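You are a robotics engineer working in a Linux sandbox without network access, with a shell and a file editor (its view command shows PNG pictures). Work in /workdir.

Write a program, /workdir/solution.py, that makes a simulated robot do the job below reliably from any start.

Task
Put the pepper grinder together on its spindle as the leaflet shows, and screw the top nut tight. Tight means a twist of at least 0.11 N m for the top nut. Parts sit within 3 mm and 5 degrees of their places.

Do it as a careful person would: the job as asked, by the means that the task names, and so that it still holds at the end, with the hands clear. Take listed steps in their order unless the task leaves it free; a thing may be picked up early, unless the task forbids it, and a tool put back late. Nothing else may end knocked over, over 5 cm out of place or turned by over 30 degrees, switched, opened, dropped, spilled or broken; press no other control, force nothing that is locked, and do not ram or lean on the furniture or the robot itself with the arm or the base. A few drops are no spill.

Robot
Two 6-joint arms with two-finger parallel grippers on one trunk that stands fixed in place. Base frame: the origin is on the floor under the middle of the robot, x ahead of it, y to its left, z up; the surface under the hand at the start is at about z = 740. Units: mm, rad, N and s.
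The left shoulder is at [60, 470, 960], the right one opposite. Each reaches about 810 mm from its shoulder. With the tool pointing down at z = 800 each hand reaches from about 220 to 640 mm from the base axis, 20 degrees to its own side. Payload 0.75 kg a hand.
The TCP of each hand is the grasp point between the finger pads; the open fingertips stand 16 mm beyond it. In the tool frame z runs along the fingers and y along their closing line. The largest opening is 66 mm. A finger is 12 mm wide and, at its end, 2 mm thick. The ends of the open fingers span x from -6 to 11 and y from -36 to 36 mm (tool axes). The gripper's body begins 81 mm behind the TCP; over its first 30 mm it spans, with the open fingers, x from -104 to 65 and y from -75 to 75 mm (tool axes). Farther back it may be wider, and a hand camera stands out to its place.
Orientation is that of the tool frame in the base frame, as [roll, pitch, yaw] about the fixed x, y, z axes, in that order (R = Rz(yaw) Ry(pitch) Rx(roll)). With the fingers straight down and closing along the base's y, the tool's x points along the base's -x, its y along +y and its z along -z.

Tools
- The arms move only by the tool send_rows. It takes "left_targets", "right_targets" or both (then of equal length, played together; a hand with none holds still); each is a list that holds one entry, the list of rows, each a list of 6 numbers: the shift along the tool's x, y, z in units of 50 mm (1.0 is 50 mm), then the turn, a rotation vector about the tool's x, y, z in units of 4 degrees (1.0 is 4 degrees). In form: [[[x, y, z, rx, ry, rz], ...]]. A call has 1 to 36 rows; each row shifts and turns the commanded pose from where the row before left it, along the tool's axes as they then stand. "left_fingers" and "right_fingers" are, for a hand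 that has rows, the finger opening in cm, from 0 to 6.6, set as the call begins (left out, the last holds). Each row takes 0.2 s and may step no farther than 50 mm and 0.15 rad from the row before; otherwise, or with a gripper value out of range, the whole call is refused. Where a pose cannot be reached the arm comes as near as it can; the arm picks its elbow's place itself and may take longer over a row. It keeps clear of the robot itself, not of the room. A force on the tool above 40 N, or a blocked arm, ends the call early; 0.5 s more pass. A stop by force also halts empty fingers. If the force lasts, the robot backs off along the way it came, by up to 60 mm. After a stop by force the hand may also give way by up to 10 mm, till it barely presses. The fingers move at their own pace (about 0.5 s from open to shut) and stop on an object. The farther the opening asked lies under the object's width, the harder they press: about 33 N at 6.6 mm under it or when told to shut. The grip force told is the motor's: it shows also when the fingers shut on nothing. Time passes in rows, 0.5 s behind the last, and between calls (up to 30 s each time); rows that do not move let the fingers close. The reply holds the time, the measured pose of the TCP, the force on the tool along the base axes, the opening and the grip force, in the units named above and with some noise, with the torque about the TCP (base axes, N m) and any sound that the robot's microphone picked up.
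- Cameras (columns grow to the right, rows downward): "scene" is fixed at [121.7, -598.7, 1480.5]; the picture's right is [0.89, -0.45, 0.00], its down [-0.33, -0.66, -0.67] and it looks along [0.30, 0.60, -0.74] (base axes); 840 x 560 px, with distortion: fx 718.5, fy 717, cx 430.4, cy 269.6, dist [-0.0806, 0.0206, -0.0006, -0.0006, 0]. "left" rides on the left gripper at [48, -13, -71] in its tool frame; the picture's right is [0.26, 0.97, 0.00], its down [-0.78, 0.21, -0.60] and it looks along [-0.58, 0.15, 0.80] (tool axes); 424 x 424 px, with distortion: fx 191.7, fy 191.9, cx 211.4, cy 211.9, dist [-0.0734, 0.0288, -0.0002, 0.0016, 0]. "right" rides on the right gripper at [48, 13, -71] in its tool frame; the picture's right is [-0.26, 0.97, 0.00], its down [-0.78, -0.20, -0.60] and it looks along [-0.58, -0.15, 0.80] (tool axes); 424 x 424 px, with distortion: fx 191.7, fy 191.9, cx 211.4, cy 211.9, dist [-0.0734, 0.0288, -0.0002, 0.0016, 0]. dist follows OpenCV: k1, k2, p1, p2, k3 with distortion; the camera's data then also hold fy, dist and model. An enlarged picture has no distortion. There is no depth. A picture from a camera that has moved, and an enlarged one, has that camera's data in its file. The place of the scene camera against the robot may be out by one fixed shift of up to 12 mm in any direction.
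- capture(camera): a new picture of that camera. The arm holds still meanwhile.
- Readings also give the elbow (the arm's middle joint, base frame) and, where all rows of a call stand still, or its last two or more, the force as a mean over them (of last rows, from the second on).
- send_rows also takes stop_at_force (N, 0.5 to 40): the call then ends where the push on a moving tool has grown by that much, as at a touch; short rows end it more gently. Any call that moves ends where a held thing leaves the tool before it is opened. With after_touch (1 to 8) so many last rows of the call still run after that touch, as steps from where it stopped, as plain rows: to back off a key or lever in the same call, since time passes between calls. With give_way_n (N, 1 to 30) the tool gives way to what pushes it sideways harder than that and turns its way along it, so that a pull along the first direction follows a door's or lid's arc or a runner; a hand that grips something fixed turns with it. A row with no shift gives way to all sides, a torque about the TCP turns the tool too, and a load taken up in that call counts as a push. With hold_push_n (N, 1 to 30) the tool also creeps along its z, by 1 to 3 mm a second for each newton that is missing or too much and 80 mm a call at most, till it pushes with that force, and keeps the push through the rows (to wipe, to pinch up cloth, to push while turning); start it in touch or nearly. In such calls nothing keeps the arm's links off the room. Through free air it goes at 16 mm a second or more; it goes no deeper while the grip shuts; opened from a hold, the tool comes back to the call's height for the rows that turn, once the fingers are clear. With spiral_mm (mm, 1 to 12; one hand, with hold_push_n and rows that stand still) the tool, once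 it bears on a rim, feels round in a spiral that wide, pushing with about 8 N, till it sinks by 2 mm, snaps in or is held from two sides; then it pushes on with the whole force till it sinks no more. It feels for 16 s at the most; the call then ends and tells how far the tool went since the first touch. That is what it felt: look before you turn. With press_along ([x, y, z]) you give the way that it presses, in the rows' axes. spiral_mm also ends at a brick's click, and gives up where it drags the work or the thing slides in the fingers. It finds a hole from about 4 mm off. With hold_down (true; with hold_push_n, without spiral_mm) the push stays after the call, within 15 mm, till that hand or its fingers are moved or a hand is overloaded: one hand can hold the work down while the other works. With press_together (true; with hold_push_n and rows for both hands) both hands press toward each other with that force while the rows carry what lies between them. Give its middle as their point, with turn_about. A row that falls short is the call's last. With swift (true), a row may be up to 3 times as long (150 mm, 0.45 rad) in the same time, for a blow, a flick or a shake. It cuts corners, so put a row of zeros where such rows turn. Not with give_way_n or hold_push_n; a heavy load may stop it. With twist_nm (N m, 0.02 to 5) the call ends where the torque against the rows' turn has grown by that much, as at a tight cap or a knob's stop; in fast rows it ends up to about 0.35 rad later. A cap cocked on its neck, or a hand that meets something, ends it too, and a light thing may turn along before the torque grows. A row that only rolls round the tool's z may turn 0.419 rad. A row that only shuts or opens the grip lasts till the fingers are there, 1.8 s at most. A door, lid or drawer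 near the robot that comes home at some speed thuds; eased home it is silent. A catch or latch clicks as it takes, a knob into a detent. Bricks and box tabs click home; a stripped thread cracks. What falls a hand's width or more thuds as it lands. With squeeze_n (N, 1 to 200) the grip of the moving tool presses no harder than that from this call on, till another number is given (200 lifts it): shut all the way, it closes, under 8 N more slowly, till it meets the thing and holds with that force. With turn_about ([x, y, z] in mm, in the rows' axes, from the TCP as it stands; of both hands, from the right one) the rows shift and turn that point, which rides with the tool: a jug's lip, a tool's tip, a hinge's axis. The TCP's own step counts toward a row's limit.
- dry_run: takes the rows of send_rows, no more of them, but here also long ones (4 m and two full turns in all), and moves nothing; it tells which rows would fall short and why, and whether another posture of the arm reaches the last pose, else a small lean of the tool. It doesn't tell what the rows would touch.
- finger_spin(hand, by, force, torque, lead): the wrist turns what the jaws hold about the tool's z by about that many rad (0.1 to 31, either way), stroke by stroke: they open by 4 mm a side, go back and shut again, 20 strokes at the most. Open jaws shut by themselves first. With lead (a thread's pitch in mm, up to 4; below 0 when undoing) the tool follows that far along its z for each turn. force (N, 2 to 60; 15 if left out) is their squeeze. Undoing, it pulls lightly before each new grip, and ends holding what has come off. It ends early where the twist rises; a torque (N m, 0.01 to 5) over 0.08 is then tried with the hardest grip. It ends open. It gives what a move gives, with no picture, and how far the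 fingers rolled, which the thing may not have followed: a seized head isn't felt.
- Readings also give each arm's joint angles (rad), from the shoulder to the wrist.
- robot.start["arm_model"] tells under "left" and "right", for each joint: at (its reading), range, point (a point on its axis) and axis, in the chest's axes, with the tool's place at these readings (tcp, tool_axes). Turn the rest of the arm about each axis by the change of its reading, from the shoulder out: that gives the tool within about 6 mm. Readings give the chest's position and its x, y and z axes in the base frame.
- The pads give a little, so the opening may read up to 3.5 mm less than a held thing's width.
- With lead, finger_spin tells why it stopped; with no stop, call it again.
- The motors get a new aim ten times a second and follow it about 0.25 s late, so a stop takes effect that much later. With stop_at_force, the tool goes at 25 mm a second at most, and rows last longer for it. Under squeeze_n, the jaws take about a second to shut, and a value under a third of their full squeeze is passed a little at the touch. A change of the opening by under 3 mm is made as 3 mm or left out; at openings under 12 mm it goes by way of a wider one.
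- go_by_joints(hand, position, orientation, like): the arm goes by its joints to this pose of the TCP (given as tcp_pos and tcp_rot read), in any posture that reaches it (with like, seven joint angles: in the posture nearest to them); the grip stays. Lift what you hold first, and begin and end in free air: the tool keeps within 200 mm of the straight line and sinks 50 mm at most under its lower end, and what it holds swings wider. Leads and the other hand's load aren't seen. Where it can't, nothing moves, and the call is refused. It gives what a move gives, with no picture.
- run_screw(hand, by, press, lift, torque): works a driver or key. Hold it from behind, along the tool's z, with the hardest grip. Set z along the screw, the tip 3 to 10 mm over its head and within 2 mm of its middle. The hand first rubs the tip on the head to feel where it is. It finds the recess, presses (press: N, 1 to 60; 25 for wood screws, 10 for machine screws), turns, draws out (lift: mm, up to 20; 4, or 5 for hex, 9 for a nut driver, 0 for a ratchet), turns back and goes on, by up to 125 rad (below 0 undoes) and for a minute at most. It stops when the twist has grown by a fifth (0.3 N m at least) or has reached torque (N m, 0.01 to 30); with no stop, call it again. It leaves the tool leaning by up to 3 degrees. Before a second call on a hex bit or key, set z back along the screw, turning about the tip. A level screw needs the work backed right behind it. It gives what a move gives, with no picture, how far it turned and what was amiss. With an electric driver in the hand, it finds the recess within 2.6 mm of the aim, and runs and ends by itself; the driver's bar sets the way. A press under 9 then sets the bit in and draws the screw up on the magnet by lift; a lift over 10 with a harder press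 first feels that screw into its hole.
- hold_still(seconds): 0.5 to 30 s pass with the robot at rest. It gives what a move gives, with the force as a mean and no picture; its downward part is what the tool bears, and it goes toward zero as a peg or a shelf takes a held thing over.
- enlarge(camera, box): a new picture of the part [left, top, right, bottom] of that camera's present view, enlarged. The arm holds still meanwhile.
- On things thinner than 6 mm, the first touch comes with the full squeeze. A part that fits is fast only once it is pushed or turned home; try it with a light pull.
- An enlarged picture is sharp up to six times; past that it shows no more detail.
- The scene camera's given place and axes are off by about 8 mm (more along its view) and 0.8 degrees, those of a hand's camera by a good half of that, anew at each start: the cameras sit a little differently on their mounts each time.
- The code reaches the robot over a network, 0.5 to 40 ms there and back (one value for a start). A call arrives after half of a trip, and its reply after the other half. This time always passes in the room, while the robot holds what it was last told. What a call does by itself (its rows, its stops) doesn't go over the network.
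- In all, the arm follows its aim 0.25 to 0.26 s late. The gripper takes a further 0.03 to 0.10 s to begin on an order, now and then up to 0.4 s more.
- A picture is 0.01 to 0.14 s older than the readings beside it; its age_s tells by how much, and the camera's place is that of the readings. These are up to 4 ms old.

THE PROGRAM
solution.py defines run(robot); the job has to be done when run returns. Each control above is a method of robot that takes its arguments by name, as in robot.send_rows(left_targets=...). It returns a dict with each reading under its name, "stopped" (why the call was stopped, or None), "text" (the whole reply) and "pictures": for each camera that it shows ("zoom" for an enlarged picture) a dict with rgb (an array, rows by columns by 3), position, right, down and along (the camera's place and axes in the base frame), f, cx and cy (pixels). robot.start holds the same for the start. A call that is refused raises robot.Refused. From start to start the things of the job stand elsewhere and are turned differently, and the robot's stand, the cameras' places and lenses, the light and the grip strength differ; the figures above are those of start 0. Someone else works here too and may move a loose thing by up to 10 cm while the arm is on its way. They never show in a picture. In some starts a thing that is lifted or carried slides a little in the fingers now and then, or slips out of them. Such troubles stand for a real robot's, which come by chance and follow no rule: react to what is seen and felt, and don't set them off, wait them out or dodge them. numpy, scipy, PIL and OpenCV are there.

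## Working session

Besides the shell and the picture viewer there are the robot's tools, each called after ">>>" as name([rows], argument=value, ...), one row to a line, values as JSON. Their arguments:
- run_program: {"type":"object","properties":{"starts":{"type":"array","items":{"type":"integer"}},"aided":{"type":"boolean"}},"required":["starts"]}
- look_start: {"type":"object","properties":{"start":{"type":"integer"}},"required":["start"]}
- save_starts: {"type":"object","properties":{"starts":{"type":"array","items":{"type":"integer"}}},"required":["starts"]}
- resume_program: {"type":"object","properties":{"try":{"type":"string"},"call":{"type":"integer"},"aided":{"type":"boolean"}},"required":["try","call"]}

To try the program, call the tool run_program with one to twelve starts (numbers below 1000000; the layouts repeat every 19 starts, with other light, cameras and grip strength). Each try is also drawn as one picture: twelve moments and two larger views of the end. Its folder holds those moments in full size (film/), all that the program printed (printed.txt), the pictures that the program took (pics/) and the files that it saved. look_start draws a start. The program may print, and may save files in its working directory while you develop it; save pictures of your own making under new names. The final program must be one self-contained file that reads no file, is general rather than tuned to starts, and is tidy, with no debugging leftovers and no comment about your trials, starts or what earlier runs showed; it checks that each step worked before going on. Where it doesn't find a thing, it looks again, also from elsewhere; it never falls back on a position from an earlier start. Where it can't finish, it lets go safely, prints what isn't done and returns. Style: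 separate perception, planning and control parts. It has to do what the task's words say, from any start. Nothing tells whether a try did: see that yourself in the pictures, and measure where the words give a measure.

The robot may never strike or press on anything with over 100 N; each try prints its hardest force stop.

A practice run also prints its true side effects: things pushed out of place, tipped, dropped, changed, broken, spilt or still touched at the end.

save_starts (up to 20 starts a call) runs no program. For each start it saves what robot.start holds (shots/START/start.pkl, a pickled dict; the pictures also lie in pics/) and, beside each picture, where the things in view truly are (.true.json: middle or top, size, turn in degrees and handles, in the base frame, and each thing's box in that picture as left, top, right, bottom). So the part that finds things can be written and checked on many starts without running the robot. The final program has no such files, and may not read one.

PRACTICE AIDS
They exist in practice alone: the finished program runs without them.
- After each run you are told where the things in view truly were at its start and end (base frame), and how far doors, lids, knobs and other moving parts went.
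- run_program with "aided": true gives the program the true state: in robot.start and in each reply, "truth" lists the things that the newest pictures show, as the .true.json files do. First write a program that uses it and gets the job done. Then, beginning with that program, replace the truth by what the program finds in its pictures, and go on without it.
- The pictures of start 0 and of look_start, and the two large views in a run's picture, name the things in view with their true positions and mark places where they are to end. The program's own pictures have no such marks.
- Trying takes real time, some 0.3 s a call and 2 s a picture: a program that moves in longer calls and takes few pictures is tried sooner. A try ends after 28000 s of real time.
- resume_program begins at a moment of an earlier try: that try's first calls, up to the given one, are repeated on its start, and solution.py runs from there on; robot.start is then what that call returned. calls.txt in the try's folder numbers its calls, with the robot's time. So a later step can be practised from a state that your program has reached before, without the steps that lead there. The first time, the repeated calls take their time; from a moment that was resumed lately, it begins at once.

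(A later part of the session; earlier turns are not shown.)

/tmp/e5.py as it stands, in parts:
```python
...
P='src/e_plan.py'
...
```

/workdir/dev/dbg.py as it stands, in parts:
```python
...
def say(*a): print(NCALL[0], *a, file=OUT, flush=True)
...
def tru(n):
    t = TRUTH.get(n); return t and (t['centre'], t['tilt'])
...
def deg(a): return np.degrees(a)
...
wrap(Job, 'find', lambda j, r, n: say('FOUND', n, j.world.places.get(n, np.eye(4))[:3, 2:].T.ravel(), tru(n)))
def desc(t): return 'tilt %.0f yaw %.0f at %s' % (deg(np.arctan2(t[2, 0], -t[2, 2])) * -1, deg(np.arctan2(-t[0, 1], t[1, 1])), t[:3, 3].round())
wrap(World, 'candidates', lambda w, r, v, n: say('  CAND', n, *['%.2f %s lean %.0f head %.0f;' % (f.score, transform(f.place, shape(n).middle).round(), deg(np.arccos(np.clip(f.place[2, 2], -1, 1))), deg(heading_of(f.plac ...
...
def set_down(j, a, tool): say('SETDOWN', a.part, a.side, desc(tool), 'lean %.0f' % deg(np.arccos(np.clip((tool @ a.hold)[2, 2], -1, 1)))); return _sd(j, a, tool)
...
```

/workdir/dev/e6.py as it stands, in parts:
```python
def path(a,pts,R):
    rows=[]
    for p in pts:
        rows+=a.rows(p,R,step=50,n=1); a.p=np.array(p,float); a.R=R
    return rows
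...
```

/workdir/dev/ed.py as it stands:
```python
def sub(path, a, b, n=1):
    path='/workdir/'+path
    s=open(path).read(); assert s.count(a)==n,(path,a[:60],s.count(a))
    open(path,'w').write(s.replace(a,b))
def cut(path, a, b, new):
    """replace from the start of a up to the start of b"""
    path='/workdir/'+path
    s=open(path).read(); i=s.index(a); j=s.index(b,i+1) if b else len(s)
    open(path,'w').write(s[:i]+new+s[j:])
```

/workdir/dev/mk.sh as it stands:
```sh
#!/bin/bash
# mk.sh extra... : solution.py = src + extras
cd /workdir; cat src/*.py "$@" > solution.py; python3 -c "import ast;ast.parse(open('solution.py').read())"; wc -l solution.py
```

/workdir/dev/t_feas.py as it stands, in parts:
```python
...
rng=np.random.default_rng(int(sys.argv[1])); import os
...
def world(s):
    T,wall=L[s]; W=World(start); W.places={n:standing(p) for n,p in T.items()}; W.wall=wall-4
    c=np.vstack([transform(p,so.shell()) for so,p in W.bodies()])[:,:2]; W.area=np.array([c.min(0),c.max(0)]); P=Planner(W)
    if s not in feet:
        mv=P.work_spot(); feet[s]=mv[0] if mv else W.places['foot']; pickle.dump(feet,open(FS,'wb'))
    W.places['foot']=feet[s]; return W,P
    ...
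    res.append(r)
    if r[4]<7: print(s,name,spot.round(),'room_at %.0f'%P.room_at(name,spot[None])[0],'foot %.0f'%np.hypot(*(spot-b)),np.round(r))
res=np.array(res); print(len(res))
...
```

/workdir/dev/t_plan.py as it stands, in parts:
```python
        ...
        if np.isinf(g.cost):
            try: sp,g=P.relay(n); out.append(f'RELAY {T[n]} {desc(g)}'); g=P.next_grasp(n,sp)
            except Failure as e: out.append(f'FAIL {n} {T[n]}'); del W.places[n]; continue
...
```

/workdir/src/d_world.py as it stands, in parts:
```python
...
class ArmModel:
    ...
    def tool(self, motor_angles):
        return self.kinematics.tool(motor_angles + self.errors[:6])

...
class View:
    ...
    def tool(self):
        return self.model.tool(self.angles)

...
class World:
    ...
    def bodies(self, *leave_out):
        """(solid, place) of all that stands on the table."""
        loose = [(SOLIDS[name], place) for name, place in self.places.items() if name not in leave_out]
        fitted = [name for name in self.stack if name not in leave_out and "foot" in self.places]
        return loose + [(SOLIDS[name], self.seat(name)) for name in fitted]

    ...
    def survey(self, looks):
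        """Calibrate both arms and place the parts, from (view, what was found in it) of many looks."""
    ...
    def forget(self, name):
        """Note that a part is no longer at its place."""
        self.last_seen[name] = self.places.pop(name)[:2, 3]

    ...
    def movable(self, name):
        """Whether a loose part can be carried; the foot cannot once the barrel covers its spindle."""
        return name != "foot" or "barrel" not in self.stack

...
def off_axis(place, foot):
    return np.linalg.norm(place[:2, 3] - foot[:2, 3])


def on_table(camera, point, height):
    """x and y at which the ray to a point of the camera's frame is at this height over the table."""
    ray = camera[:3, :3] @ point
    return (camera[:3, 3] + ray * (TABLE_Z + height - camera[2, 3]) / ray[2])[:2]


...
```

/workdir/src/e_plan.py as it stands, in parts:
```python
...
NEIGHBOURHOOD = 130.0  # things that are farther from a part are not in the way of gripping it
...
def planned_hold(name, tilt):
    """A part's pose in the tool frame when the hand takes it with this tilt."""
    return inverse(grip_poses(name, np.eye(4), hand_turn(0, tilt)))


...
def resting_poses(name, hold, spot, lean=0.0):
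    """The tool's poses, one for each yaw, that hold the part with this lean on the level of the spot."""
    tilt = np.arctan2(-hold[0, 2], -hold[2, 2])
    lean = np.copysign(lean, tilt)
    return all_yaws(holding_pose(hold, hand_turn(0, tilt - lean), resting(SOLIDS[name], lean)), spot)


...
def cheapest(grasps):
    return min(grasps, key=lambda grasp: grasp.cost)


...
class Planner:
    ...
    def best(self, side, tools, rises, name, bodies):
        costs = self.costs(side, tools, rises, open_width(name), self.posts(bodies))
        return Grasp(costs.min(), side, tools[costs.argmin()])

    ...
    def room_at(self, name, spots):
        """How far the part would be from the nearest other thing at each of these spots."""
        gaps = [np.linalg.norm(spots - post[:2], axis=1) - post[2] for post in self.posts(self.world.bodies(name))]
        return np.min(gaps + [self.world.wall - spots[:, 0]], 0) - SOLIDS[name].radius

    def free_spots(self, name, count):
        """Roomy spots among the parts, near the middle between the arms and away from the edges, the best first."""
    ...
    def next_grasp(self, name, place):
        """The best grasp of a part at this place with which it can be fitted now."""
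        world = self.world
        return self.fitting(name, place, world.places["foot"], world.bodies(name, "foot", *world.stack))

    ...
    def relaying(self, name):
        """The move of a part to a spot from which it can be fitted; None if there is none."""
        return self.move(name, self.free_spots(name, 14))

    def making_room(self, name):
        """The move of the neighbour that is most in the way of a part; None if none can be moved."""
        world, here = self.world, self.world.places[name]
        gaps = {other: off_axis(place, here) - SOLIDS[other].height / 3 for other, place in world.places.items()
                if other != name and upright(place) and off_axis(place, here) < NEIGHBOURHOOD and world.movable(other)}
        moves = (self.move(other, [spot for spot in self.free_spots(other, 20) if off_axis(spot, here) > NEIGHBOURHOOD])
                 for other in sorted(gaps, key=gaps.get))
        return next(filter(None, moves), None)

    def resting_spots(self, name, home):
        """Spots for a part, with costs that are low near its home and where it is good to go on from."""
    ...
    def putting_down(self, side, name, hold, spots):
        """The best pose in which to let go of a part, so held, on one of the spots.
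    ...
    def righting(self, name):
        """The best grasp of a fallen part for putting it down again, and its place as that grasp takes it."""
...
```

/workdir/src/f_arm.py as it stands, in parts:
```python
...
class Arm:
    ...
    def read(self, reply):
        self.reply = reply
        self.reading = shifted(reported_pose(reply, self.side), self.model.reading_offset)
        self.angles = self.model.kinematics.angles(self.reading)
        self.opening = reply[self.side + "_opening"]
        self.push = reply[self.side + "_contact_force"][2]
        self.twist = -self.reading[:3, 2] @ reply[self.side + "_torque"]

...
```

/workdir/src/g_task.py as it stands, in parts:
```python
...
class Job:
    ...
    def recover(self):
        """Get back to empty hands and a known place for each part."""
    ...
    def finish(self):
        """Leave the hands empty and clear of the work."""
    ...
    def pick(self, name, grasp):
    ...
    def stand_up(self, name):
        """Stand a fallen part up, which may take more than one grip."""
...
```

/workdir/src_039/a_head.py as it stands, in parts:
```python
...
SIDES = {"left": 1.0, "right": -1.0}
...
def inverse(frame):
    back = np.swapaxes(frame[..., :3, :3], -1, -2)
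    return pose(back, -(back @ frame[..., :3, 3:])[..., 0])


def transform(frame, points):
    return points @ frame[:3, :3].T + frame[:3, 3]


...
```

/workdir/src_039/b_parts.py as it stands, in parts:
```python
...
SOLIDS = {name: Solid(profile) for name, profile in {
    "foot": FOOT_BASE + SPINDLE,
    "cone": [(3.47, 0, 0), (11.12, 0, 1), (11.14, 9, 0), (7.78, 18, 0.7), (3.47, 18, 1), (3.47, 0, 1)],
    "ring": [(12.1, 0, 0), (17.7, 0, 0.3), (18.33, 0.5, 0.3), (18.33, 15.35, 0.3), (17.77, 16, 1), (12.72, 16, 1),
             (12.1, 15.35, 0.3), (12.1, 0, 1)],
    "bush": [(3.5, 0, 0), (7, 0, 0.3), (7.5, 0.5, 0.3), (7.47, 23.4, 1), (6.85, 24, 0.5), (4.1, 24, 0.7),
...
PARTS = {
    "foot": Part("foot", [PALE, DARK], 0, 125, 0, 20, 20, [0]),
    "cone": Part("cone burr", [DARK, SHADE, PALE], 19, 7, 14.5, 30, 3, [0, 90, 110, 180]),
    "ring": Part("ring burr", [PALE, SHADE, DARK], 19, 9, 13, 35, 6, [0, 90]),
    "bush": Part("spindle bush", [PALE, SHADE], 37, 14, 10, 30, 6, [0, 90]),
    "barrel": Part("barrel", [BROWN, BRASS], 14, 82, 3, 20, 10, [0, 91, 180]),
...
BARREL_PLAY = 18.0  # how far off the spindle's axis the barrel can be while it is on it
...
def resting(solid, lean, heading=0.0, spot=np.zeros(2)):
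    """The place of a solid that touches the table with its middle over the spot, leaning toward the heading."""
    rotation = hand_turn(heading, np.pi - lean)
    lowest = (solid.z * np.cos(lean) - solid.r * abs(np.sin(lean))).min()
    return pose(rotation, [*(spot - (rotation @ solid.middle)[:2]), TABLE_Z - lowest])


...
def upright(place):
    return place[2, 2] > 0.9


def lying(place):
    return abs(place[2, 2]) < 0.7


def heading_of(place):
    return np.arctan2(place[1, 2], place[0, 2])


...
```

```bash
cd /workdir; python3 - <<'E'
import sys; sys.path.insert(0,'dev')
from ed import *
cut('src/e_plan.py',"        gaps = {other: off_axis","        moves = (self.move",'''        gaps = {other: off_axis(place, here) - SOLIDS[other].height / 3 for other, place in world.places.items()
                if world.movable(other) and upright(place) and BARREL_PLAY < off_axis(place, here) < NEIGHBOURHOOD}
''')
E
cat dev/t_plan.py; sed -i 's/mv=P.work_spot()/mv=P.placing_foot(); mv=mv and mv[1:]/; s/P.relay(n)/P.relaying(n)[1:]/' dev/t_plan.py dev/t_carry.py dev/t_feas.py; rm dev/feet.pkl
(timeout 560 python3 dev/t_plan.py 0 1 2 3 4 5 6 7 8 9 > /tmp/p1.txt 2>&1 &); timeout 560 python3 dev/t_plan.py 10 11 12 13 14 15 16 17 18 > /tmp/p2.txt 2>&1; sleep 15; cat /tmp/p1.txt /tmp/p2.txt
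```

```text
exec(open('/workdir/dev/replay.py').read())
L=pickle.load(open('/workdir/dev/layouts.pkl','rb')); start=pickle.load(open('/workdir/shots/0/start.pkl','rb'))
def desc(g):
    t=g.tool; return '%s%d/%d(%.1f)'%(g.side[0],round(np.degrees(np.arccos(min(1,-t[2,2])))),round(np.degrees(np.arctan2(-t[0,1],t[1,1]))),g.cost)
for s in map(int,sys.argv[1:]):
    T,wall=L[s]; t0=time.time(); W=World(start); W.places={n:standing(p) for n,p in T.items()}; W.wall=wall-4
    c=np.vstack([transform(p,so.shell()) for so,p in W.bodies()])[:,:2]; W.area=np.array([c.min(0),c.max(0)]); P=Planner(W)
    out=[f'{s}: wall {wall:.0f} foot {T["foot"]}']; mv=P.work_spot()
    if mv: out.append(f'->{mv[0][:2,3].round()} {desc(mv[1])}'); W.places['foot']=mv[0]
    out.append('inset %.0f'%W.inset(W.places['foot'][:3,3])); out.append('T[%s %s]'%tuple(map(desc,P.tightening(W.places['foot']))))
    for n in list(PARTS)[1:]:
        if n not in W.places: continue
        g=P.next_grasp(n,W.places[n])
        if np.isinf(g.cost):
            try: sp,g=P.relay(n); out.append(f'RELAY {T[n]} {desc(g)}'); g=P.next_grasp(n,sp)
            except Failure as e: out.append(f'FAIL {n} {T[n]}'); del W.places[n]; continue
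        out.append(n[:2]+':'+desc(g)); del W.places[n]; W.stack.append(n)
    print(*out,'%.0fs'%(time.time()-t0))
0: wall 578 foot [ 365. -232.] ->[452.  99.] r35/80(0.7) inset 88 T[l0/106(1.1) r75/80(0.5)] co:l20/-60(1.2) ri:l35/10(0.1) bu:l30/-90(0.0) ba:l20/-60(0.0) gu:r35/90(1.3) he:r35/90(1.4) co:r35/50(2.3) RELAY [462. -17.] r20/50(0.0) nu:l0/-60(0.2) 7s
1: wall 528 foot [ 432. -123.] ->[352. -96.] r20/50(0.0) inset 101 T[r0/-159(0.0) l75/-95(0.1)] co:r30/90(1.0) ri:l35/0(0.2) bu:l30/-10(0.1) ba:l35/0(0.7) gu:r20/120(0.1) he:l30/-100(0.4) co:r20/-20(0.0) nu:r0/40(1.2) 7s
2: wall 578 foot [340. 161.] ->[380.  77.] l0/-50(0.0) inset 69 T[l0/98(0.0) r75/95(0.1)] co:l30/-90(0.2) ri:r35/100(0.1) bu:l30/-90(0.0) ba:l20/40(0.0) gu:r30/100(0.4) he:l20/30(0.0) co:r30/30(0.7) nu:l0/-150(2.6) 5s
3: wall 578 foot [ 451. -107.] inset 123 T[r0/-168(0.9) l75/-80(0.6)] co:r30/-40(0.1) ri:l35/-90(1.0) bu:r30/10(0.0) ba:r30/70(0.4) gu:r20/0(0.0) he:r20/40(0.1) co:l35/-70(1.6) nu:r0/20(0.1) 6s
4: wall 578 foot [413. -79.] inset 112 T[r0/-163(0.1) l75/-90(0.2)] co:l30/-110(0.3) ri:l35/-60(0.5) bu:r30/-20(0.1) ba:r35/60(0.6) gu:r20/-20(0.0) he:l35/20(0.6) co:l35/-10(0.9) RELAY [423.  41.] l10/-40(0.0) nu:r0/80(0.1) 7s
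5: wall 578 foot [476. -84.] ->[325. -18.] r20/40(0.0) inset 29 T[r0/-151(0.1) l75/-110(0.0)] co:l30/-20(0.7) ri:r35/110(0.3) bu:l30/-110(0.1) ba:l20/-100(0.0) gu:r20/70(0.0) he:l20/10(0.0) co:r20/110(0.0) nu:r0/20(0.0) 7s
6: wall 578 foot [ 410. -124.] ->[381.  63.] r30/10(0.0) inset 93 T[l0/97(0.0) r75/95(0.1)] co:r30/60(0.8) ri:r35/100(0.1) bu:r30/100(0.1) ba:l20/-80(0.0) gu:r30/-10(0.4) he:l20/-100(0.0) co:r30/0(0.4) RELAY [487. -34.] r35/80(0.1) nu:l0/-110(0.2) 7s
7: wall 528 foot [414. -36.] ->[393.  31.] r30/70(0.0) inset 109 T[l0/96(0.8) r75/95(0.0)] co:l20/0(0.9) ri:l20/10(0.7) bu:r30/-10(0.0) ba:l20/-70(0.0) gu:r20/-10(0.1) he:l20/-90(0.0) co:l20/30(0.0) nu:l0/-40(0.5) 6s
8: wall 628 foot [479. -49.] ->[413.  78.] r35/70(0.0) inset 61 T[l0/101(0.1) r75/90(0.2)] co:l20/-40(0.7) ri:l35/-20(0.1) bu:l30/-100(0.1) ba:l20/-110(0.4) gu:l35/-40(1.5) he:l20/-70(0.0) co:r35/-30(0.5) RELAY [ 454. -126.] r35/90(0.1) nu:l0/-90(1.6) 6s
9: wall 628 foot [ 511. -172.] ->[ 394. -134.] r20/30(0.0) inset 29 T[r0/-166(0.0) l75/-85(0.5)] co:r30/70(0.5) ri:l35/-90(0.8) bu:r30/30(0.0) ba:r35/50(0.6) gu:r20/100(0.0) he:l35/10(1.3) co:r20/-20(0.0) nu:r0/20(1.3) 4s
10: wall 578 foot [380. 135.] ->[414. -52.] l30/-10(0.0) inset 101 T[r0/-161(0.5) l75/-90(0.1)] co:l30/-90(0.2) ri:r35/-30(0.1) bu:l30/-80(0.0) ba:l35/20(0.6) gu:r20/-20(0.0) he:r20/100(0.4) co:r35/100(0.6) nu:r0/170(1.0) 6s
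11: wall 578 foot [429.  18.] ->[382.  38.] l20/-50(0.0) inset 69 T[l0/96(0.3) r75/95(0.1)] co:l30/10(0.3) ri:r35/-30(0.1) bu:l20/70(0.9) ba:l20/10(0.0) gu:r20/60(0.1) he:l20/20(0.0) co:l20/-70(0.0) nu:l0/70(0.6) 6s
12: wall 478 foot [310. 104.] ->[338. -46.] l20/-70(0.0) inset 85 T[r0/-154(0.0) l75/-105(0.0)] co:r30/120(0.1) ri:l35/-110(0.2) bu:r30/-20(1.3) ba:l20/-100(0.3) gu:r20/-40(0.0) he:l20/-120(2.3) co:r20/100(0.0) nu:r0/-50(0.0) 7s
13: wall 578 foot [ 346. -307.] ->[378. -43.] r10/30(0.0) inset 61 T[r0/-158(0.2) l75/-100(0.1)] co:r30/80(0.2) ri:r35/80(0.3) bu:l30/0(0.0) ba:r20/10(0.0) gu:r20/30(0.2) he:l20/-70(0.1) co:r20/0(0.1) nu:r0/30(0.1) 6s
14: wall 528 foot [463. 100.] ->[370.  25.] l35/-10(0.0) inset 109 T[l0/94(0.4) r75/100(0.0)] co:l30/-70(0.2) ri:r35/110(0.2) bu:l30/-120(0.1) ba:l20/-70(0.0) gu:r20/80(0.0) he:l20/-110(0.0) co:r20/-20(0.0) nu:l0/-160(0.4) 7s
15: wall 578 foot [ 370. -146.] inset 58 T[r0/-165(0.0) l75/-90(0.5)] co:l35/20(0.9) ri:r35/80(0.1) bu:l35/30(1.0) ba:r20/50(0.1) gu:r10/-40(0.6) he:r20/60(0.0) co:r20/-10(0.0) RELAY [506.  49.] l30/-70(0.1) nu:r0/60(0.0) 8s
16: wall 528 foot [303. 270.] ->[355.  41.] l0/-40(0.0) inset 93 T[l0/94(0.0) r75/100(0.0)] co:r30/120(0.2) ri:l20/-30(0.5) bu:l0/60(1.8) ba:l20/-80(0.0) gu:r20/-20(0.0) he:r20/50(0.3) co:r20/90(0.0) RELAY [287. -92.] l20/-80(0.1) nu:l0/-40(0.0) 8s
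17: wall 528 foot [290. 213.] ->[316.  -0.] l10/-50(0.0) inset 61 T[r0/-150(0.2) l75/-110(0.0)] co:l30/-110(0.1) ri:r35/120(0.2) bu:l35/-110(0.3) ba:l20/20(0.0) gu:l20/-40(0.0) he:l20/-120(0.1) co:l20/-100(0.0) nu:r0/40(0.1) 7s
18: wall 528 foot [300.  92.] ->[368. -34.] l20/-70(0.0) inset 109 T[r0/-156(0.2) l75/-100(0.0)] co:l30/-100(0.1) ri:r30/-10(0.4) bu:r30/100(0.2) ba:l20/-20(0.3) gu:r20/80(0.0) he:l30/-90(0.4) co:r20/-40(0.0) nu:r0/40(0.2) 7s
```

```bash
cd /workdir; cat > dev/t_right.py <<'E'
exec(open('/workdir/dev/t_feas.py').read().split('res=[]')[0])
def desc(g):
    t=g.tool; return '%s %d/%d b%d(%.1f)'%(g.side[0],-round(np.degrees(np.arctan2(t[2,0],-t[2,2]))),round(np.degrees(np.arctan2(-t[0,1],t[1,1]))),round(np.degrees(np.arcsin(t[2,1]))),g.cost)
for k in range(int(sys.argv[2])):
    s=rng.integers(19); t0=time.time(); W,P=world(s)
    name=rng.choice(list(PARTS)[1:]); lean=[l for l in PARTS[name].leans if 60<l<120][0] if rng.uniform()<.75 else rng.choice(PARTS[name].leans)
    for n in list(PARTS)[1:list(PARTS).index(name)]: W.places.pop(n,None); W.stack.append(n)
    if name not in W.places: continue
    a,b=W.places[name][:2,3],W.places['foot'][:2,3]
    while True:
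        spot=a+rng.uniform()*(b-a)+rng.normal(0,45,2)
        if P.room_at(name,spot[None])>0 and spot[0]>W.area[0,0]-20: break
    W.places[name]=resting(SOLIDS[name],np.radians(lean),rng.uniform(-3.14,3.14),spot)
    out=[s,name,lean,spot.round(),round(np.degrees(heading_of(W.places[name]))),'foot %.0f'%np.hypot(*(spot-b)),':']
    def room():
        m=P.making_room(name)
        if m: out.append('MOVE %s;'%m.name); W.places[m.name]=m.spot
        elif P.least_room>3: P.least_room=3; out.append('SCANT;')
        else: raise Failure
    try:
      for _ in range(8):
        if upright(W.places[name]):
            if np.isfinite(P.next_grasp(name,W.places[name]).cost): break
            m=P.relaying(name)
            if m: out.append('RELAY;'); W.places[name]=m.spot
            else: room()
            continue
        g,pl=P.righting(name)
        if np.isinf(g.cost): room(); continue
        hold=inverse(g.tool)@pl; W.forget(name)
        d=P.putting_down(g.side,name,hold,P.resting_spots(name,W.last_seen[name])); pl=d.tool@hold; le=np.degrees(np.arccos(np.clip(pl[2,2],-1,1)))
        out+=[desc(g),'->',desc(d),'lean %.0f;'%le]
        W.places[name]=resting(SOLIDS[name],np.radians(0 if le<60 or name=='guide' else 90),heading_of(pl),transform(pl,SOLIDS[name].middle)[:2])
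      else: out+=['LOOP']
    except Failure as e: out+=['FAIL']
    print(*out,'%.0fs'%(time.time()-t0),flush=True)
E
timeout 200 python3 dev/t_feas.py 1 100 | tail -2;  (timeout 400 python3 dev/t_right.py 1 50 > /tmp/r1.txt 2>&1 &) ; timeout 400 python3 dev/t_right.py 2 50 > /tmp/r2.txt 2>&1; sleep 5; cat /tmp/r1.txt /tmp/r2.txt | wc -l; cat /tmp/r1.txt /tmp/r2.txt | grep -E "MOVE|SCANT|FAIL|LOOP|Err|Trace| b-?[1-9]"
```

```text
7 now 0.360 roll 0.220 full 0.140 roll_move 0.050 full_move 0.030 full_ends 0.080 ends_move 0.080 all 0.020
3 now 0.260 roll 0.130 full 0.110 roll_move 0.030 full_move 0.020 full_ends 0.050 ends_move 0.060 all 0.010
100
8 guide 0 [468.  86.] 0 foot 56 : SCANT; 1s
2 collar 90 [477. -15.] -17 foot 134 : r 20/-17 b19(3.2) -> r -30/-100 b0(2.5) lean 40; 4s
14 nut 90 [279.  69.] -79 foot 100 : l -20/101 b10(17.1) -> l -25/20 b0(16.3) lean 85; l 48/20 b10(1.8) -> l -42/40 b0(0.3) lean 0; 4s
9 collar 90 [ 365. -183.] 51 foot 58 : r -20/-129 b-19(4.0) -> r 30/90 b0(3.1) lean 40; 3s
14 ring 90 [303.   5.] -177 foot 69 : r 20/3 b15(3.6) -> r -31/-70 b0(2.7) lean 39; 5s
15 head 92 [396.   4.] -28 foot 152 : r -20/-28 b15(3.2) -> r 39/10 b0(2.0) lean 33; 4s
10 guide 90 [ 403. -172.] 139 foot 121 : r -48/139 b-15(1.4) -> r 42/110 b0(0.1) lean 0; 4s
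1 head 92 [282. -63.] -157 foot 78 : l 20/23 b-15(4.3) -> l -39/80 b0(2.6) lean 33; 3s
14 collar 90 [359. -81.] -116 foot 106 : r 20/64 b9(2.5) -> r -30/-40 b0(2.1) lean 40; 4s
10 barrel 91 [487.  87.] 48 foot 157 : l 35/-132 b30(2.3) -> l -56/70 b0(1.1) lean 0; 3s
4 cone 90 [408. 150.] 81 foot 229 : MOVE barrel; l 20/-99 b0(3.8) -> l -39/70 b0(3.2) lean 31; 5s
14 nut 90 [290.  83.] -126 foot 99 : l 48/54 b10(3.2) -> l -42/50 b0(0.5) lean 0; 2s
1 nut 90 [ 444. -102.] -40 foot 91 : r 35/140 b-20(4.3) -> r -29/-80 b0(3.5) lean 26; 1s
13 nut 90 [ 407. -100.] 1 foot 65 : r -20/1 b20(4.6) -> r 44/120 b0(2.7) lean 26; 1s
0 cone 90 [424.  46.] -21 foot 60 : MOVE foot; l 0/-21 b-11(18.9) -> l 5/90 b0(18.4) lean 85; l 35/-90 b0(4.8) -> l -24/80 b0(4.0) lean 31; 11s
0 bush 90 [541.  63.] -76 foot 96 : MOVE foot; l -42/104 b-13(3.9) -> l 48/-130 b0(2.2) lean 0; 9s
18 bush 90 [ 404. -128.] 13 foot 102 : MOVE foot; MOVE guide; r -42/-167 b13(1.8) -> r 48/120 b0(0.4) lean 0; 13s
18 nut 90 [ 273. -203.] -86 foot 195 : r 48/94 b20(1.8) -> r -42/20 b0(0.2) lean 0; 2s
0 head 92 [ 536. -139.] 38 foot 253 : r 0/38 b-30(8.4) -> r 59/-31 b1(5.9) lean 33; 3s
5 barrel 91 [364.  50.] -31 foot 79 : r -42/-31 b30(2.7) -> r 49/10 b0(0.1) lean 0; 3s
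0 cone 90 [389.  49.] -158 foot 81 : l 0/-158 b21(19.9) -> l 5/170 b0(17.2) lean 85; l 35/-10 b0(2.8) -> l -24/80 b0(2.5) lean 31; 5s
5 cone 180 [314.  26.] -58 foot 46 : MOVE foot; MOVE barrel; l 48/-140 b0(17.7) -> l -47/30 b0(17.1) lean 85; l 48/30 b0(1.5) -> l -42/-150 b0(0.6) lean 0; 21s
14 cone 90 [465. 275.] 21 foot 268 : MOVE barrel; l 0/-159 b0(15.7) -> l -5/-80 b0(15.7) lean 85; l -42/100 b0(1.4) -> l 48/50 b0(1.1) lean 0; 9s
15 barrel 91 [389. -92.] -160 foot 57 : MOVE foot; r 35/20 b0(3.0) -> r -56/-60 b0(0.9) lean 0; 9s
10 barrel 91 [427.  87.] 161 foot 139 : l 35/-19 b15(1.6) -> l -56/70 b0(1.1) lean 0; 3s
8 head 92 [449. 200.] -130 foot 127 : l 20/50 b-15(2.6) -> l -39/60 b0(2.0) lean 33; 3s
12 nut 90 [ 381. -124.] -163 foot 89 : SCANT; r 0/-163 b-10(19.1) -> r 5/-90 b0(15.7) lean 85; r 48/90 b10(1.8) -> r -42/-80 b0(0.3) lean 0; 3s
7 cone 90 [440. 190.] 88 foot 165 : MOVE nut; l -35/88 b0(3.3) -> l 24/-90 b0(2.7) lean 31; 6s
3 cone 110 [ 384. -111.] 59 foot 68 : MOVE foot; MOVE guide; r 0/59 b0(15.4) -> r 25/-40 b0(15.4) lean 85; r 48/140 b0(1.0) -> r -42/-40 b0(0.4) lean 0; 13s
15 bush 90 [276.   9.] 82 foot 181 : r 35/82 b13(6.2) -> r -37/120 b0(4.1) lean 18; 4s
8 barrel 91 [490.  34.] -22 foot 88 : r 0/-22 b30(7.4) -> r 74/120 b0(5.2) lean 17; 3s
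18 collar 90 [402. -93.] 27 foot 69 : SCANT; r 20/27 b19(5.8) -> r -30/-50 b0(2.5) lean 40; 5s
15 nut 90 [335. -60.] 20 foot 93 : l -20/20 b-20(3.2) -> l 44/-110 b0(2.3) lean 26; 2s
11 cone 90 [409. 158.] -19 foot 124 : l 0/161 b-11(17.7) -> l -5/30 b0(15.7) lean 85; l 48/30 b0(0.7) -> l -42/-140 b0(0.3) lean 0; 7s
0 bush 90 [406. 139.] -177 foot 60 : l -42/-177 b-7(2.4) -> l 48/30 b0(0.9) lean 0; 3s
7 barrel 91 [457.  34.] 138 foot 64 : MOVE foot; r 0/138 b-30(7.0) -> r 74/120 b0(5.6) lean 17; 9s
12 guide 90 [ 427. -263.] -142 foot 234 : r -20/-142 b-15(3.2) -> r 30/-20 b0(2.3) lean 40; 3s
11 cone 180 [369.  83.] 115 foot 47 : MOVE foot; l 48/20 b0(16.8) -> l -47/-140 b0(16.4) lean 85; l -20/40 b0(2.1) -> l 39/10 b0(2.1) lean 31; 14s
7 head 92 [403. 222.] 166 foot 191 : l 20/-14 b-30(5.3) -> l -39/51 b1(2.6) lean 33; 3s
16 head 92 [343. -31.] -109 foot 73 : r -20/-109 b-15(3.1) -> r 39/110 b0(2.5) lean 33; 3s
18 collar 90 [399. -57.] -23 foot 39 : SCANT; r 35/157 b-19(6.0) -> r -15/-30 b0(2.9) lean 40; 4s
7 ring 90 [306. 262.] -3 foot 246 : l 20/177 b30(4.6) -> l -31/70 b0(3.0) lean 39; 4s
18 ring 90 [266. -82.] -80 foot 112 : r 48/100 b30(2.3) -> r -42/-50 b0(0.4) lean 0; 5s
10 barrel 91 [370.  14.] -64 foot 79 : l 0/116 b-30(8.3) -> l -74/50 b0(4.5) lean 17; 3s
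11 bush 90 [409.  94.] 100 foot 62 : l 35/-80 b-7(4.7) -> l -37/-150 b0(2.9) lean 18; 3s
5 collar 90 [435. -57.] 142 foot 117 : r -20/-38 b9(2.5) -> r 30/90 b0(2.0) lean 40; 4s
0 bush 90 [383. 179.] -56 foot 105 : l -20/124 b13(3.6) -> l 52/-130 b0(2.9) lean 18; 3s
2 ring 90 [ 363. -150.] -13 foot 228 : r 48/-13 b-30(2.0) -> r -42/130 b0(0.2) lean 0; 5s
4 ring 90 [422. -13.] -6 foot 67 : MOVE foot; r -48/174 b0(2.6) -> r 42/90 b0(0.8) lean 0; 10s
7 bush 90 [427.  10.] 19 foot 40 : MOVE foot; r -42/-161 b0(1.0) -> r 48/100 b0(0.8) lean 0; 10s
12 head 92 [ 323. -107.] -160 foot 62 : MOVE nut; MOVE collar; SCANT; FAIL 7s
16 guide 90 [413. -38.] 69 foot 99 : r 0/69 b15(4.5) -> r 50/110 b0(2.4) lean 40; 3s
18 ring 90 [348.  75.] 68 foot 111 : l -42/-112 b30(3.6) -> l 48/30 b0(1.3) lean 0; 4s
```

```bash
cd /workdir; cat dev/x_res.py; echo ------; cat dev/x_drop.py; echo -----; cat dev/xr.py | head -50
```

```text
def experiment(robot):
    j, what = restore(robot, RUN, CALL)
    for a in j.arms.values(): a.read(robot._r.start)
    Job.survey = lambda j: None
    step = Job.next_step
    def limited(j):
        if UNTIL in j.world.stack: raise Failure('experiment over')
        step(j)
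    Job.next_step = limited
    try: j.run()
    except Failure as e: print(e)
    j.finish()
------


def experiment(robot):
    j = Job(robot); j.survey(); w = j.world; rng = np.random.default_rng(int(abs(robot.start['left_tcp_pos'][0]) * 10))
    for name in ['barrel', 'head', 'guide', 'ring', 'cone', 'bush', 'nut', 'collar', 'foot']:
        for attempt in range(3):
            try:
                for n in w.missing():
                    if n == name: j.find(n)
                lean = min(PARTS[name].lean, 30)
                g = cheapest([j.planner.on_table(s, name, planned_hold(name, np.radians(t)), w.places[name], w.bodies(name)) for s in SIDES for t in (lean, 0, 10)])
                if np.isinf(g.cost): say('SKIP', name); break
                arm = j.pick(name, g)
                h = rng.choice([90, 140, 190]) * (0.6 if name == 'foot' else 1)
                goal = shifted(arm.aim, (h - 40) * UP)
                arm.follow(between(arm.aim, goal, np.linspace(0, 1, 6)[1:]))
                spot = arm.bottom.copy()
                arm.follow(between(arm.aim, shifted(goal, [-20, -60 * np.sign(spot[1]), 0]), np.linspace(0, 1, 4)[1:]), open_width(name)); arm.part = None
                robot.hold_still(seconds=2); TRUTH.pop(name, None)
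                j.rise()
                for k, tool in enumerate(j.planner.lookouts(arm.side, spot[:2])):
                    j.go(arm, tool, FULL_OPENING); arm.view()
                    if name in TRUTH: break
                if name not in TRUTH: robot.capture(camera='scene')
                t = TRUTH.get(name)
                say('DROPPED', name, 'from', spot.round(), 'h', round(spot[2] - 740), 'to', t and (t['centre'], t['tilt'], t['yaw']), 'went', t and round(np.linalg.norm(np.array(t['centre'][:2]) - spot[:2])))
                if t and t['centre'][2] > 730:
                    w.places[name] = standing(t['centre'])
                    TAG.append('fallen ' + name)
                    for tool in j.planner.lookouts(arm.side, np.array(t['centre'][:2]))[:2]:
                        j.go(arm, tool, FULL_OPENING); v = arm.view(); r = np.hypot(SOLIDS[name].radius, SOLIDS[name].height / 2)
                        v.zoom(transform(inverse(v.camera), np.array(t['centre']) + r * np.vstack([np.eye(3), -np.eye(3)])))
                    TAG.pop()
                break
            except (Setback, Failure) as e:
                say('SETBACK', e)
                for a in j.arms.values():
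                    if a.part: a.fingers(66); a.part = None
                j.rise()
    j.finish()
-----
RUN, CALL = '021_start3', 508
```

```bash
cd /workdir; cat > dev/x_bank.py <<'E'


def experiment(robot):
    j = Job(robot); j.survey(); w, P = j.world, j.planner
    fg = fallen_grips
    globals()['fallen_grips'] = lambda n, p, t: [r[[0, -1]] if lying(p) else r for r in fg(n, p, t)]
    for name in ['head', 'guide', 'ring', 'cone', 'bush', 'nut', 'collar', 'barrel']:
        laid = False
        for attempt in range(5):
            try:
                j.recover()
                if not laid:
                    g = cheapest([P.on_table(s, name, planned_hold(name, np.radians(t)), w.places[name], w.bodies(name)) for s in SIDES for t in (40,)])
                    if np.isinf(g.cost): say('SKIP', name); break
                    arm = j.pick(name, g)
                    g = cheapest([P.best(arm.side, resting_poses(name, arm.hold, s[:3, 3], np.radians(89)), (0, 40), name, w.bodies()) for s in P.free_spots(name, 5)])
                    if np.isinf(g.cost): say('SKIP', name); break
                    laid = True
                    j.set_down(arm, g.tool)
                    say('LAID', name, tru(name))
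                if not upright(w.places[name]): j.stand_up(name)
                say('STOOD', name, tru(name))
                break
            except Setback as e:
                say('SETBACK', e)
            except Failure as e:
                say('FAILURE', e); w.stack.append(name); w.places.pop(name, None); break
    j.finish()
E
python3 - <<'E'
import sys; sys.path.insert(0,'/workdir/dev')
from ed import *
sub('dev/dbg.py',"def desc(t): return 'tilt %.0f yaw %.0f at %s' % (deg(np.arctan2(t[2, 0], -t[2, 2])) * -1, deg(np.arctan2(-t[0, 1], t[1, 1])), t[:3, 3].round())",
"def desc(t): return 'none' if t is None else 'tilt %.0f yaw %.0f bank %.0f at %s' % (deg(np.arctan2(t[2, 0], -t[2, 2])) * -1, deg(np.arctan2(-t[0, 1], t[1, 1])), deg(np.arcsin(t[2, 1])), t[:3, 3].round())\nwrap(Planner, 'making_room', lambda p, r, n: say('MAKEROOM', n, r and (r.name, r.spot[:2, 3])), False)")
E
dev/mk.sh dev/dbg.py dev/x_bank.py
```

```text
2410 solution.py
```

>>> run_program(starts=[32,33,34], aided=true)

```text
start 32: the program ran to its end; ended at 782 s after 573 calls; force stops 0; side effects: none; picture: runs/041_start32/film.png
truly, at the start (base frame, mm): pepper grinder foot middle [346.0, -307.0, 823.0], turned -32.0 degrees; cone burr middle [486.0, -128.0, 749.0], turned -48.0 degrees; ring burr middle [496.0, -284.0, 748.0], turned -79.0 degrees; spindle bush middle [364.0, 77.0, 752.0], turned 85.0 degrees; pepper grinder barrel middle [347.0, -139.0, 787.0], turned 155.0 degrees; spindle guide middle [504.0, -54.0, 747.0], turned 4.0 degrees; pepper grinder head middle [471.0, 124.0, 756.0], turned 179.0 degrees; brass collar middle [534.0, -229.0, 744.0], turned 173.0 degrees; top nut middle [469.0, -217.0, 750.0], turned -51.0 degrees;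 leaflet middle [674.0, -165.0, 873.0], turned -90.0 degrees
truly, at the end (base frame, mm): pepper grinder foot middle [346.0, -307.0, 823.0], turned -32.0 degrees; cone burr middle [408.0, -84.0, 750.0], turned -130.0 degrees; ring burr middle [385.0, -221.0, 748.0], turned 46.0 degrees; spindle bush middle [364.0, 77.0, 752.0], turned 83.0 degrees; pepper grinder barrel middle [438.0, 110.0, 787.0], turned -103.0 degrees; spindle guide middle [470.0, -38.0, 747.0], turned 123.0 degrees; pepper grinder head middle [344.0, -31.0, 756.0], turned -91.0 degrees; brass collar middle [286.0, 98.0, 744.0], turned 113.0 degrees; top nut middle [426.0, -160.0, 750.0], turned -28.0 degrees

start 33: the program ran to its end; ended at 753 s after 535 calls; force stops 0; side effects: none; picture: runs/041_start33/film.png
truly, at the start (base frame, mm): pepper grinder foot middle [463.0, 100.0, 823.0], turned 67.0 degrees; cone burr middle [470.0, 367.0, 749.0], turned 43.0 degrees; ring burr middle [290.0, -25.0, 748.0], turned -84.0 degrees; spindle bush middle [278.0, 182.0, 752.0], turned -63.0 degrees; pepper grinder barrel middle [429.0, 291.0, 787.0], turned 97.0 degrees; spindle guide middle [423.0, -53.0, 747.0], turned 159.0 degrees; pepper grinder head middle [337.0, 120.0, 756.0], turned -110.0 degrees; brass collar middle [321.0, -178.0, 744.0], turned -96.0 degrees; top nut middle [271.0, 80.0, 750.0], turned -159.0 degrees; leaflet middle [624.0, -15.0, 873.0], turned -90.0 degrees; leaflet middle [616.0, 410.0, 873.0], turned 90.0 degrees
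truly, at the end (base frame, mm):

start 34: the program ran to its end; ended at 591 s after 434 calls; force stops 0; side effects: none; picture: runs/041_start34/film.png
truly, at the start (base frame, mm): pepper grinder foot middle [371.0, -146.0, 823.0], turned -6.0 degrees; cone burr middle [327.0, 167.0, 749.0], turned -135.0 degrees; ring burr middle [511.0, -186.0, 748.0], turned 136.0 degrees; spindle bush middle [457.0, 250.0, 752.0], turned -142.0 degrees; pepper grinder barrel middle [431.0, 33.0, 787.0], turned -170.0 degrees; spindle guide middle [360.0, -32.0, 747.0], turned 179.0 degrees; pepper grinder head middle [336.0, 46.0, 756.0], turned -54.0 degrees; brass collar middle [299.0, -32.0, 744.0], turned -138.0 degrees; top nut middle [506.0, 49.0, 750.0], turned -28.0 degrees; leaflet middle [674.0, -15.0, 873.0], turned -90.0 degrees
truly, at the end (base frame, mm): pepper grinder foot middle [371.0, -146.0, 823.0], turned -6.0 degrees; cone burr middle [380.0, 144.0, 749.0], turned -155.0 degrees; ring burr middle [429.0, -153.0, 748.0], turned 136.0 degrees; spindle bush middle [456.0, 250.0, 752.0], turned -142.0 degrees; pepper grinder barrel middle [477.0, 2.0, 787.0], turned 136.0 degrees
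```

```bash
cd /workdir; for d in runs/041_*; do echo == $d; grep -E "PRINT|STOPPED|SHORT|RIGHTING|CPU|heard|Trace|LAID|STOOD|SETBACK|FAILURE|SKIP|MAKEROOM|PICKED" $d/out.txt | cut -c1-170; done
```

```text
== runs/041_start32
141 SETBACK the head is not where it was
158 PICKED head left tilt 40 yaw -110 grip at [ 1.75 -0.2   9.56] axis [-0.64  0.   -0.76] ([400.0, 183.0, 785.0], 1)
177 LAID head ([348.0, -17.0, 765.0], 90)
177 RIGHTING head left tilt -48 yaw 70 bank 30 at [355. -13. 770.] 4.5
190 PICKED head left tilt 55 yaw 70 grip at [ 3.39 -0.33  9.1 ] axis [-0.69 -0.01 -0.73] ([347.0, -17.0, 798.0], 90)
202 STOOD head ([344.0, -31.0, 756.0], 0)
212 PICKED guide left tilt 40 yaw -50 grip at [ 2.5  -0.2  14.09] axis [-0.64 -0.01 -0.77] ([503.0, -53.0, 770.0], 1)
232 LAID guide ([437.0, -48.0, 763.0], 90)
232 RIGHTING guide right tilt 35 yaw 89 bank 30 at [446. -52. 775.] 18.1
232 SETBACK the right hand has no clear way
232 RIGHTING guide right tilt -35 yaw -91 bank -30 at [445. -55. 773.] 19.6
244 PICKED guide right tilt 45 yaw -91 grip at [ 3.15  0.19 12.95] axis [ 0.82 -0.    0.57] ([435.0, -48.0, 793.0], 90)
257 STOOD guide ([470.0, -38.0, 747.0], 0)
268 PICKED ring right tilt 40 yaw 90 grip at [ 2.83  0.46 12.93] axis [-0.64 -0.01 -0.76] ([496.0, -285.0, 776.0], 1)
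303 LAID ring ([373.0, -225.0, 758.0], 90)
303 RIGHTING ring right tilt 20 yaw 139 bank 30 at [ 383. -222.  771.] 4.1
312 PICKED ring right tilt 36 yaw 139 grip at [ 2.3   0.44 14.79] axis [ 0.94  0.01 -0.34] ([369.0, -228.0, 784.0], 91)
334 STOOD ring ([385.0, -221.0, 748.0], 0)
345 PICKED cone right tilt 40 yaw 110 grip at [ 1.51  0.47 13.82] axis [-0.64  0.01 -0.77] ([486.0, -129.0, 776.0], 1)
365 LAID cone ([408.0, -84.0, 750.0], 90)
365 RIGHTING cone right tilt -42 yaw -40 bank 21 at [416. -94. 762.] 4.8
365 SETBACK the right hand has no clear way
365 RIGHTING cone right tilt -42 yaw -40 bank 21 at [416. -94. 762.] 6.8
365 SETBACK the right hand has no clear way
365 RIGHTING cone right tilt -42 yaw -40 bank 21 at [416. -94. 762.] 8.8
365 SETBACK the right hand has no clear way
365 RIGHTING cone right tilt -42 yaw -40 bank 21 at [416. -94. 762.] 10.8
365 SETBACK the right hand has no clear way
365 RIGHTING cone right tilt -42 yaw -40 bank 21 at [416. -94. 762.] 12.8
365 SETBACK the right hand has no clear way
375 PICKED bush left tilt 40 yaw -110 grip at [ 2.87 -0.16 10.39] axis [-0.65 -0.   -0.76] ([365.0, 76.0, 780.0], 0)
375 SKIP bush
401 PICKED nut right tilt 40 yaw 90 grip at [ 1.73  0.56 13.19] axis [-0.65 -0.   -0.76] ([467.0, -218.0, 779.0], 1)
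426 LAID nut ([423.0, 45.0, 750.0], 90)
426 RIGHTING nut right tilt 20 yaw 100 bank -20 at [421.  40. 767.] 6.7
438 PICKED nut right tilt 28 yaw 100 grip at [ 2.55  0.48 18.55] axis [ 0.94  0.01 -0.35] ([421.0, 42.0, 770.0], 90)
453 STOOD nut ([426.0, -160.0, 750.0], 0)
463 PICKED collar right tilt 40 yaw -50 grip at [ 2.38  0.37 15.9 ] axis [-0.64  0.   -0.77] ([534.0, -230.0, 772.0], 1)
482 LAID collar ([339.0, 129.0, 749.0], 90)
482 RIGHTING collar left tilt 48 yaw -130 bank -19 at [353. 133. 764.] 2.7
490 SETBACK the fingers did not get hold of the brass collar
498 RIGHTING collar left tilt 48 yaw -105 bank -19 at [303. 133. 764.] 1.5
506 SETBACK the fingers did not get hold of the brass collar
510 STOOD collar ([286.0, 98.0, 744.0], 180)
523 PICKED barrel right tilt 40 yaw 110 grip at [1.66 0.41 2.54] axis [-0.64 -0.   -0.77] ([341.0, -143.0, 815.0], 2)
542 LAID barrel ([440.0, 53.0, 766.0], 90)
542 RIGHTING barrel left tilt 0 yaw -80 bank 30 at [445.  17. 773.] 7.4
554 PICKED barrel left tilt 30 yaw -80 grip at [ 4.21 -0.31  4.94] axis [-1.   -0.01  0.01] ([438.0, 57.0, 787.0], 92)
571 STOOD barrel ([438.0, 110.0, 787.0], 0)
573 CPU 103.400639806 MB 338
== runs/041_start33
132 PICKED head left tilt 40 yaw -130 grip at [ 3.22 -0.35 10.56] axis [-0.63 -0.01 -0.78] ([337.0, 120.0, 784.0], 0)
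148 LAID head ([360.0, 140.0, 765.0], 90)
148 RIGHTING head left tilt -42 yaw -140 bank -30 at [355. 133. 771.] 3.3
158 PICKED head left tilt 50 yaw -140 grip at [ 0.88 -0.28  9.8 ] axis [-0.77  0.01 -0.64] ([360.0, 140.0, 800.0], 90)
169 STOOD head ([373.0, 148.0, 756.0], 0)
183 PICKED guide right tilt 40 yaw 100 grip at [ 1.32  0.36 13.85] axis [-0.64 -0.   -0.77] ([421.0, -54.0, 775.0], 1)
201 LAID guide ([358.0, -74.0, 763.0], 90)
201 RIGHTING guide right tilt -42 yaw -50 bank 30 at [360. -90. 772.] 2.9
213 PICKED guide right tilt 50 yaw -50 grip at [ 3.6   0.42 14.02] axis [-0.75  0.03 -0.66] ([361.0, -73.0, 793.0], 89)
224 STOOD guide ([355.0, -67.0, 747.0], 0)
235 PICKED ring left tilt 40 yaw -120 grip at [ 1.64 -0.28 12.66] axis [-0.64 -0.01 -0.76] ([288.0, -23.0, 773.0], 1)
252 LAID ring ([382.0, 59.0, 758.0], 90)
252 RIGHTING ring left tilt 48 yaw 10 bank 30 at [371.  50. 770.] 3.3
263 PICKED ring left tilt 55 yaw 10 grip at [ 4.43 -0.34 15.3 ] axis [ 0.67 -0.   -0.74] ([381.0, 65.0, 780.0], 89)
275 STOOD ring ([391.0, 60.0, 748.0], 0)
285 PICKED cone left tilt 40 yaw -70 grip at [ 3.37 -0.29 15.07] axis [-0.64  0.   -0.76] ([471.0, 368.0, 781.0], 0)
308 LAID cone ([385.0, -2.0, 750.0], 90)
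308 RIGHTING cone right tilt 0 yaw 170 bank -21 at [381. -10. 766.] 18.3
318 SETBACK the fingers did not get hold of the cone burr
331 RIGHTING cone right tilt 35 yaw -12 bank 21 at [379.   2. 766.] 5.3
339 SETBACK the fingers did not get hold of the cone burr
349 RIGHTING cone right tilt -42 yaw 159 bank -21 at [409.   0. 763.] 3.6
358 PICKED cone right tilt 46 yaw 159 grip at [ 1.34  0.68 16.69] axis [-0.75 -0.   -0.67] ([423.0, 3.0, 777.0], 90)
371 STOOD cone ([431.0, 1.0, 749.0], 0)
381 PICKED bush left tilt 40 yaw -130 grip at [ 1.86 -0.23  9.77] axis [-0.65  0.01 -0.76] ([281.0, 180.0, 785.0], 0)
381 SKIP bush
396 SETBACK the top nut is not where it was
417 PICKED nut left tilt 40 yaw -130 grip at [ 1.25 -0.22 13.46] axis [-0.52 -0.01 -0.86] ([268.0, -7.0, 779.0], 1)
417 SKIP nut
441 PICKED collar right tilt 40 yaw 120 grip at [-0.4   0.65 17.04] axis [-0.64  0.   -0.77] ([319.0, -176.0, 776.0], 1)
458 LAID collar ([318.0, 29.0, 749.0], 90)
458 RIGHTING collar left tilt -20 yaw 120 bank 19 at [314.  38. 763.] 3.5
469 PICKED collar left tilt 27 yaw 120 grip at [ 1.27 -0.67 15.09] axis [-0.93  0.02 -0.38] ([316.0, 31.0, 777.0], 93)
483 STOOD collar ([322.0, 24.0, 749.0], 140)
494 PICKED barrel left tilt 40 yaw 40 grip at [ 1.5  -0.35  3.95] axis [-0.64  0.   -0.77] ([429.0, 291.0, 787.0], 0)
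512 LAID barrel ([429.0, 291.0, 787.0], 0)
512 RIGHTING barrel left tilt -42 yaw 60 bank -30 at [368. 283. 771.] 2.1
523 PICKED barrel left tilt 50 yaw 60 grip at [-1.14 -0.32  4.97] axis [-0.76  0.   -0.66] ([429.0, 291.0, 787.0], 0)
533 STOOD barrel ([429.0, 291.0, 787.0], 0)
535 CPU 92.008828151 MB 396
== runs/041_start34
142 PICKED head left tilt 40 yaw -0 grip at [ 2.02 -0.31  9.92] axis [-0.64  0.01 -0.76] ([335.0, 44.0, 784.0], 1)
159 LAID head ([372.0, 103.0, 765.0], 90)
159 RIGHTING head left tilt -48 yaw -150 bank -30 at [371. 101. 770.] 5.1
159 SETBACK the left hand has no clear way
159 RIGHTING head left tilt -42 yaw -150 bank 30 at [369. 106. 771.] 5.4
168 PICKED head left tilt 50 yaw -150 grip at [ 2.4  -0.29 10.03] axis [-0.76 -0.01 -0.65] ([372.0, 101.0, 795.0], 90)
179 STOOD head ([323.0, 97.0, 756.0], 0)
188 PICKED guide left tilt 40 yaw -10 grip at [ 2.02 -0.18 13.74] axis [-0.64  0.01 -0.77] ([360.0, -33.0, 774.0], 0)
206 LAID guide ([409.0, -55.0, 763.0], 90)
206 RIGHTING guide right tilt -20 yaw -11 bank 30 at [414. -57. 775.] 23.0
216 PICKED guide right tilt 36 yaw -11 grip at [ 1.01  0.07 13.08] axis [ 0.94 -0.    0.35] ([407.0, -57.0, 787.0], 89)
230 STOOD guide ([341.0, -30.0, 747.0], 0)
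233 SETBACK the ring burr is not where it was
246 PICKED ring right tilt 40 yaw 150 grip at [ 2.51  0.11 11.67] axis [-0.64  0.   -0.77] ([426.0, -154.0, 774.0], 1)
246 SETBACK the right hand has no clear way
260 STOOD ring ([429.0, -153.0, 748.0], 0)
270 PICKED cone left tilt 40 yaw -120 grip at [ 1.31 -0.23 16.34] axis [-0.64 -0.01 -0.77] ([328.0, 166.0, 781.0], 0)
290 LAID cone ([382.0, 151.0, 750.0], 90)
290 RIGHTING cone left tilt -42 yaw 60 bank 21 at [393. 161. 762.] 3.5
300 PICKED cone left tilt 46 yaw 60 grip at [ 0.92 -0.32 15.86] axis [-0.74  0.   -0.67] ([378.0, 153.0, 775.0], 90)
311 STOOD cone ([380.0, 144.0, 749.0], 0)
320 PICKED bush left tilt 40 yaw -100 grip at [ 1.75 -0.15 10.54] axis [-0.64  0.   -0.77] ([458.0, 251.0, 781.0], 1)
320 SKIP bush
343 PICKED nut left tilt 40 yaw -90 grip at [ 1.6  -0.25 14.65] axis [-0.59 -0.01 -0.8 ] ([505.0, 50.0, 774.0], 1)
343 SKIP nut
353 SKIP collar
363 PICKED barrel right tilt 40 yaw 20 grip at [ 1.69 -0.09  2.65] axis [-0.63 -0.   -0.77] ([427.0, 30.0, 805.0], 1)
384 LAID barrel ([447.0, 33.0, 766.0], 90)
384 RIGHTING barrel left tilt 35 yaw -63 bank -30 at [469.   9. 775.] 18.8
393 PICKED barrel left tilt 45 yaw -63 grip at [ 6.06 -0.39  7.9 ] axis [-0.81  0.01  0.58] ([443.0, 36.0, 785.0], 92)
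410 RIGHTING barrel right tilt 35 yaw 70 bank -30 at [453.  36. 775.] 3.8
421 PICKED barrel right tilt 45 yaw 70 grip at [4.52 0.35 6.09] axis [ 0.81  0.01 -0.59] ([466.0, 60.0, 787.0], 89)
432 STOOD barrel ([477.0, 2.0, 787.0], 0)
434 CPU 91.126893271 MB 345
```

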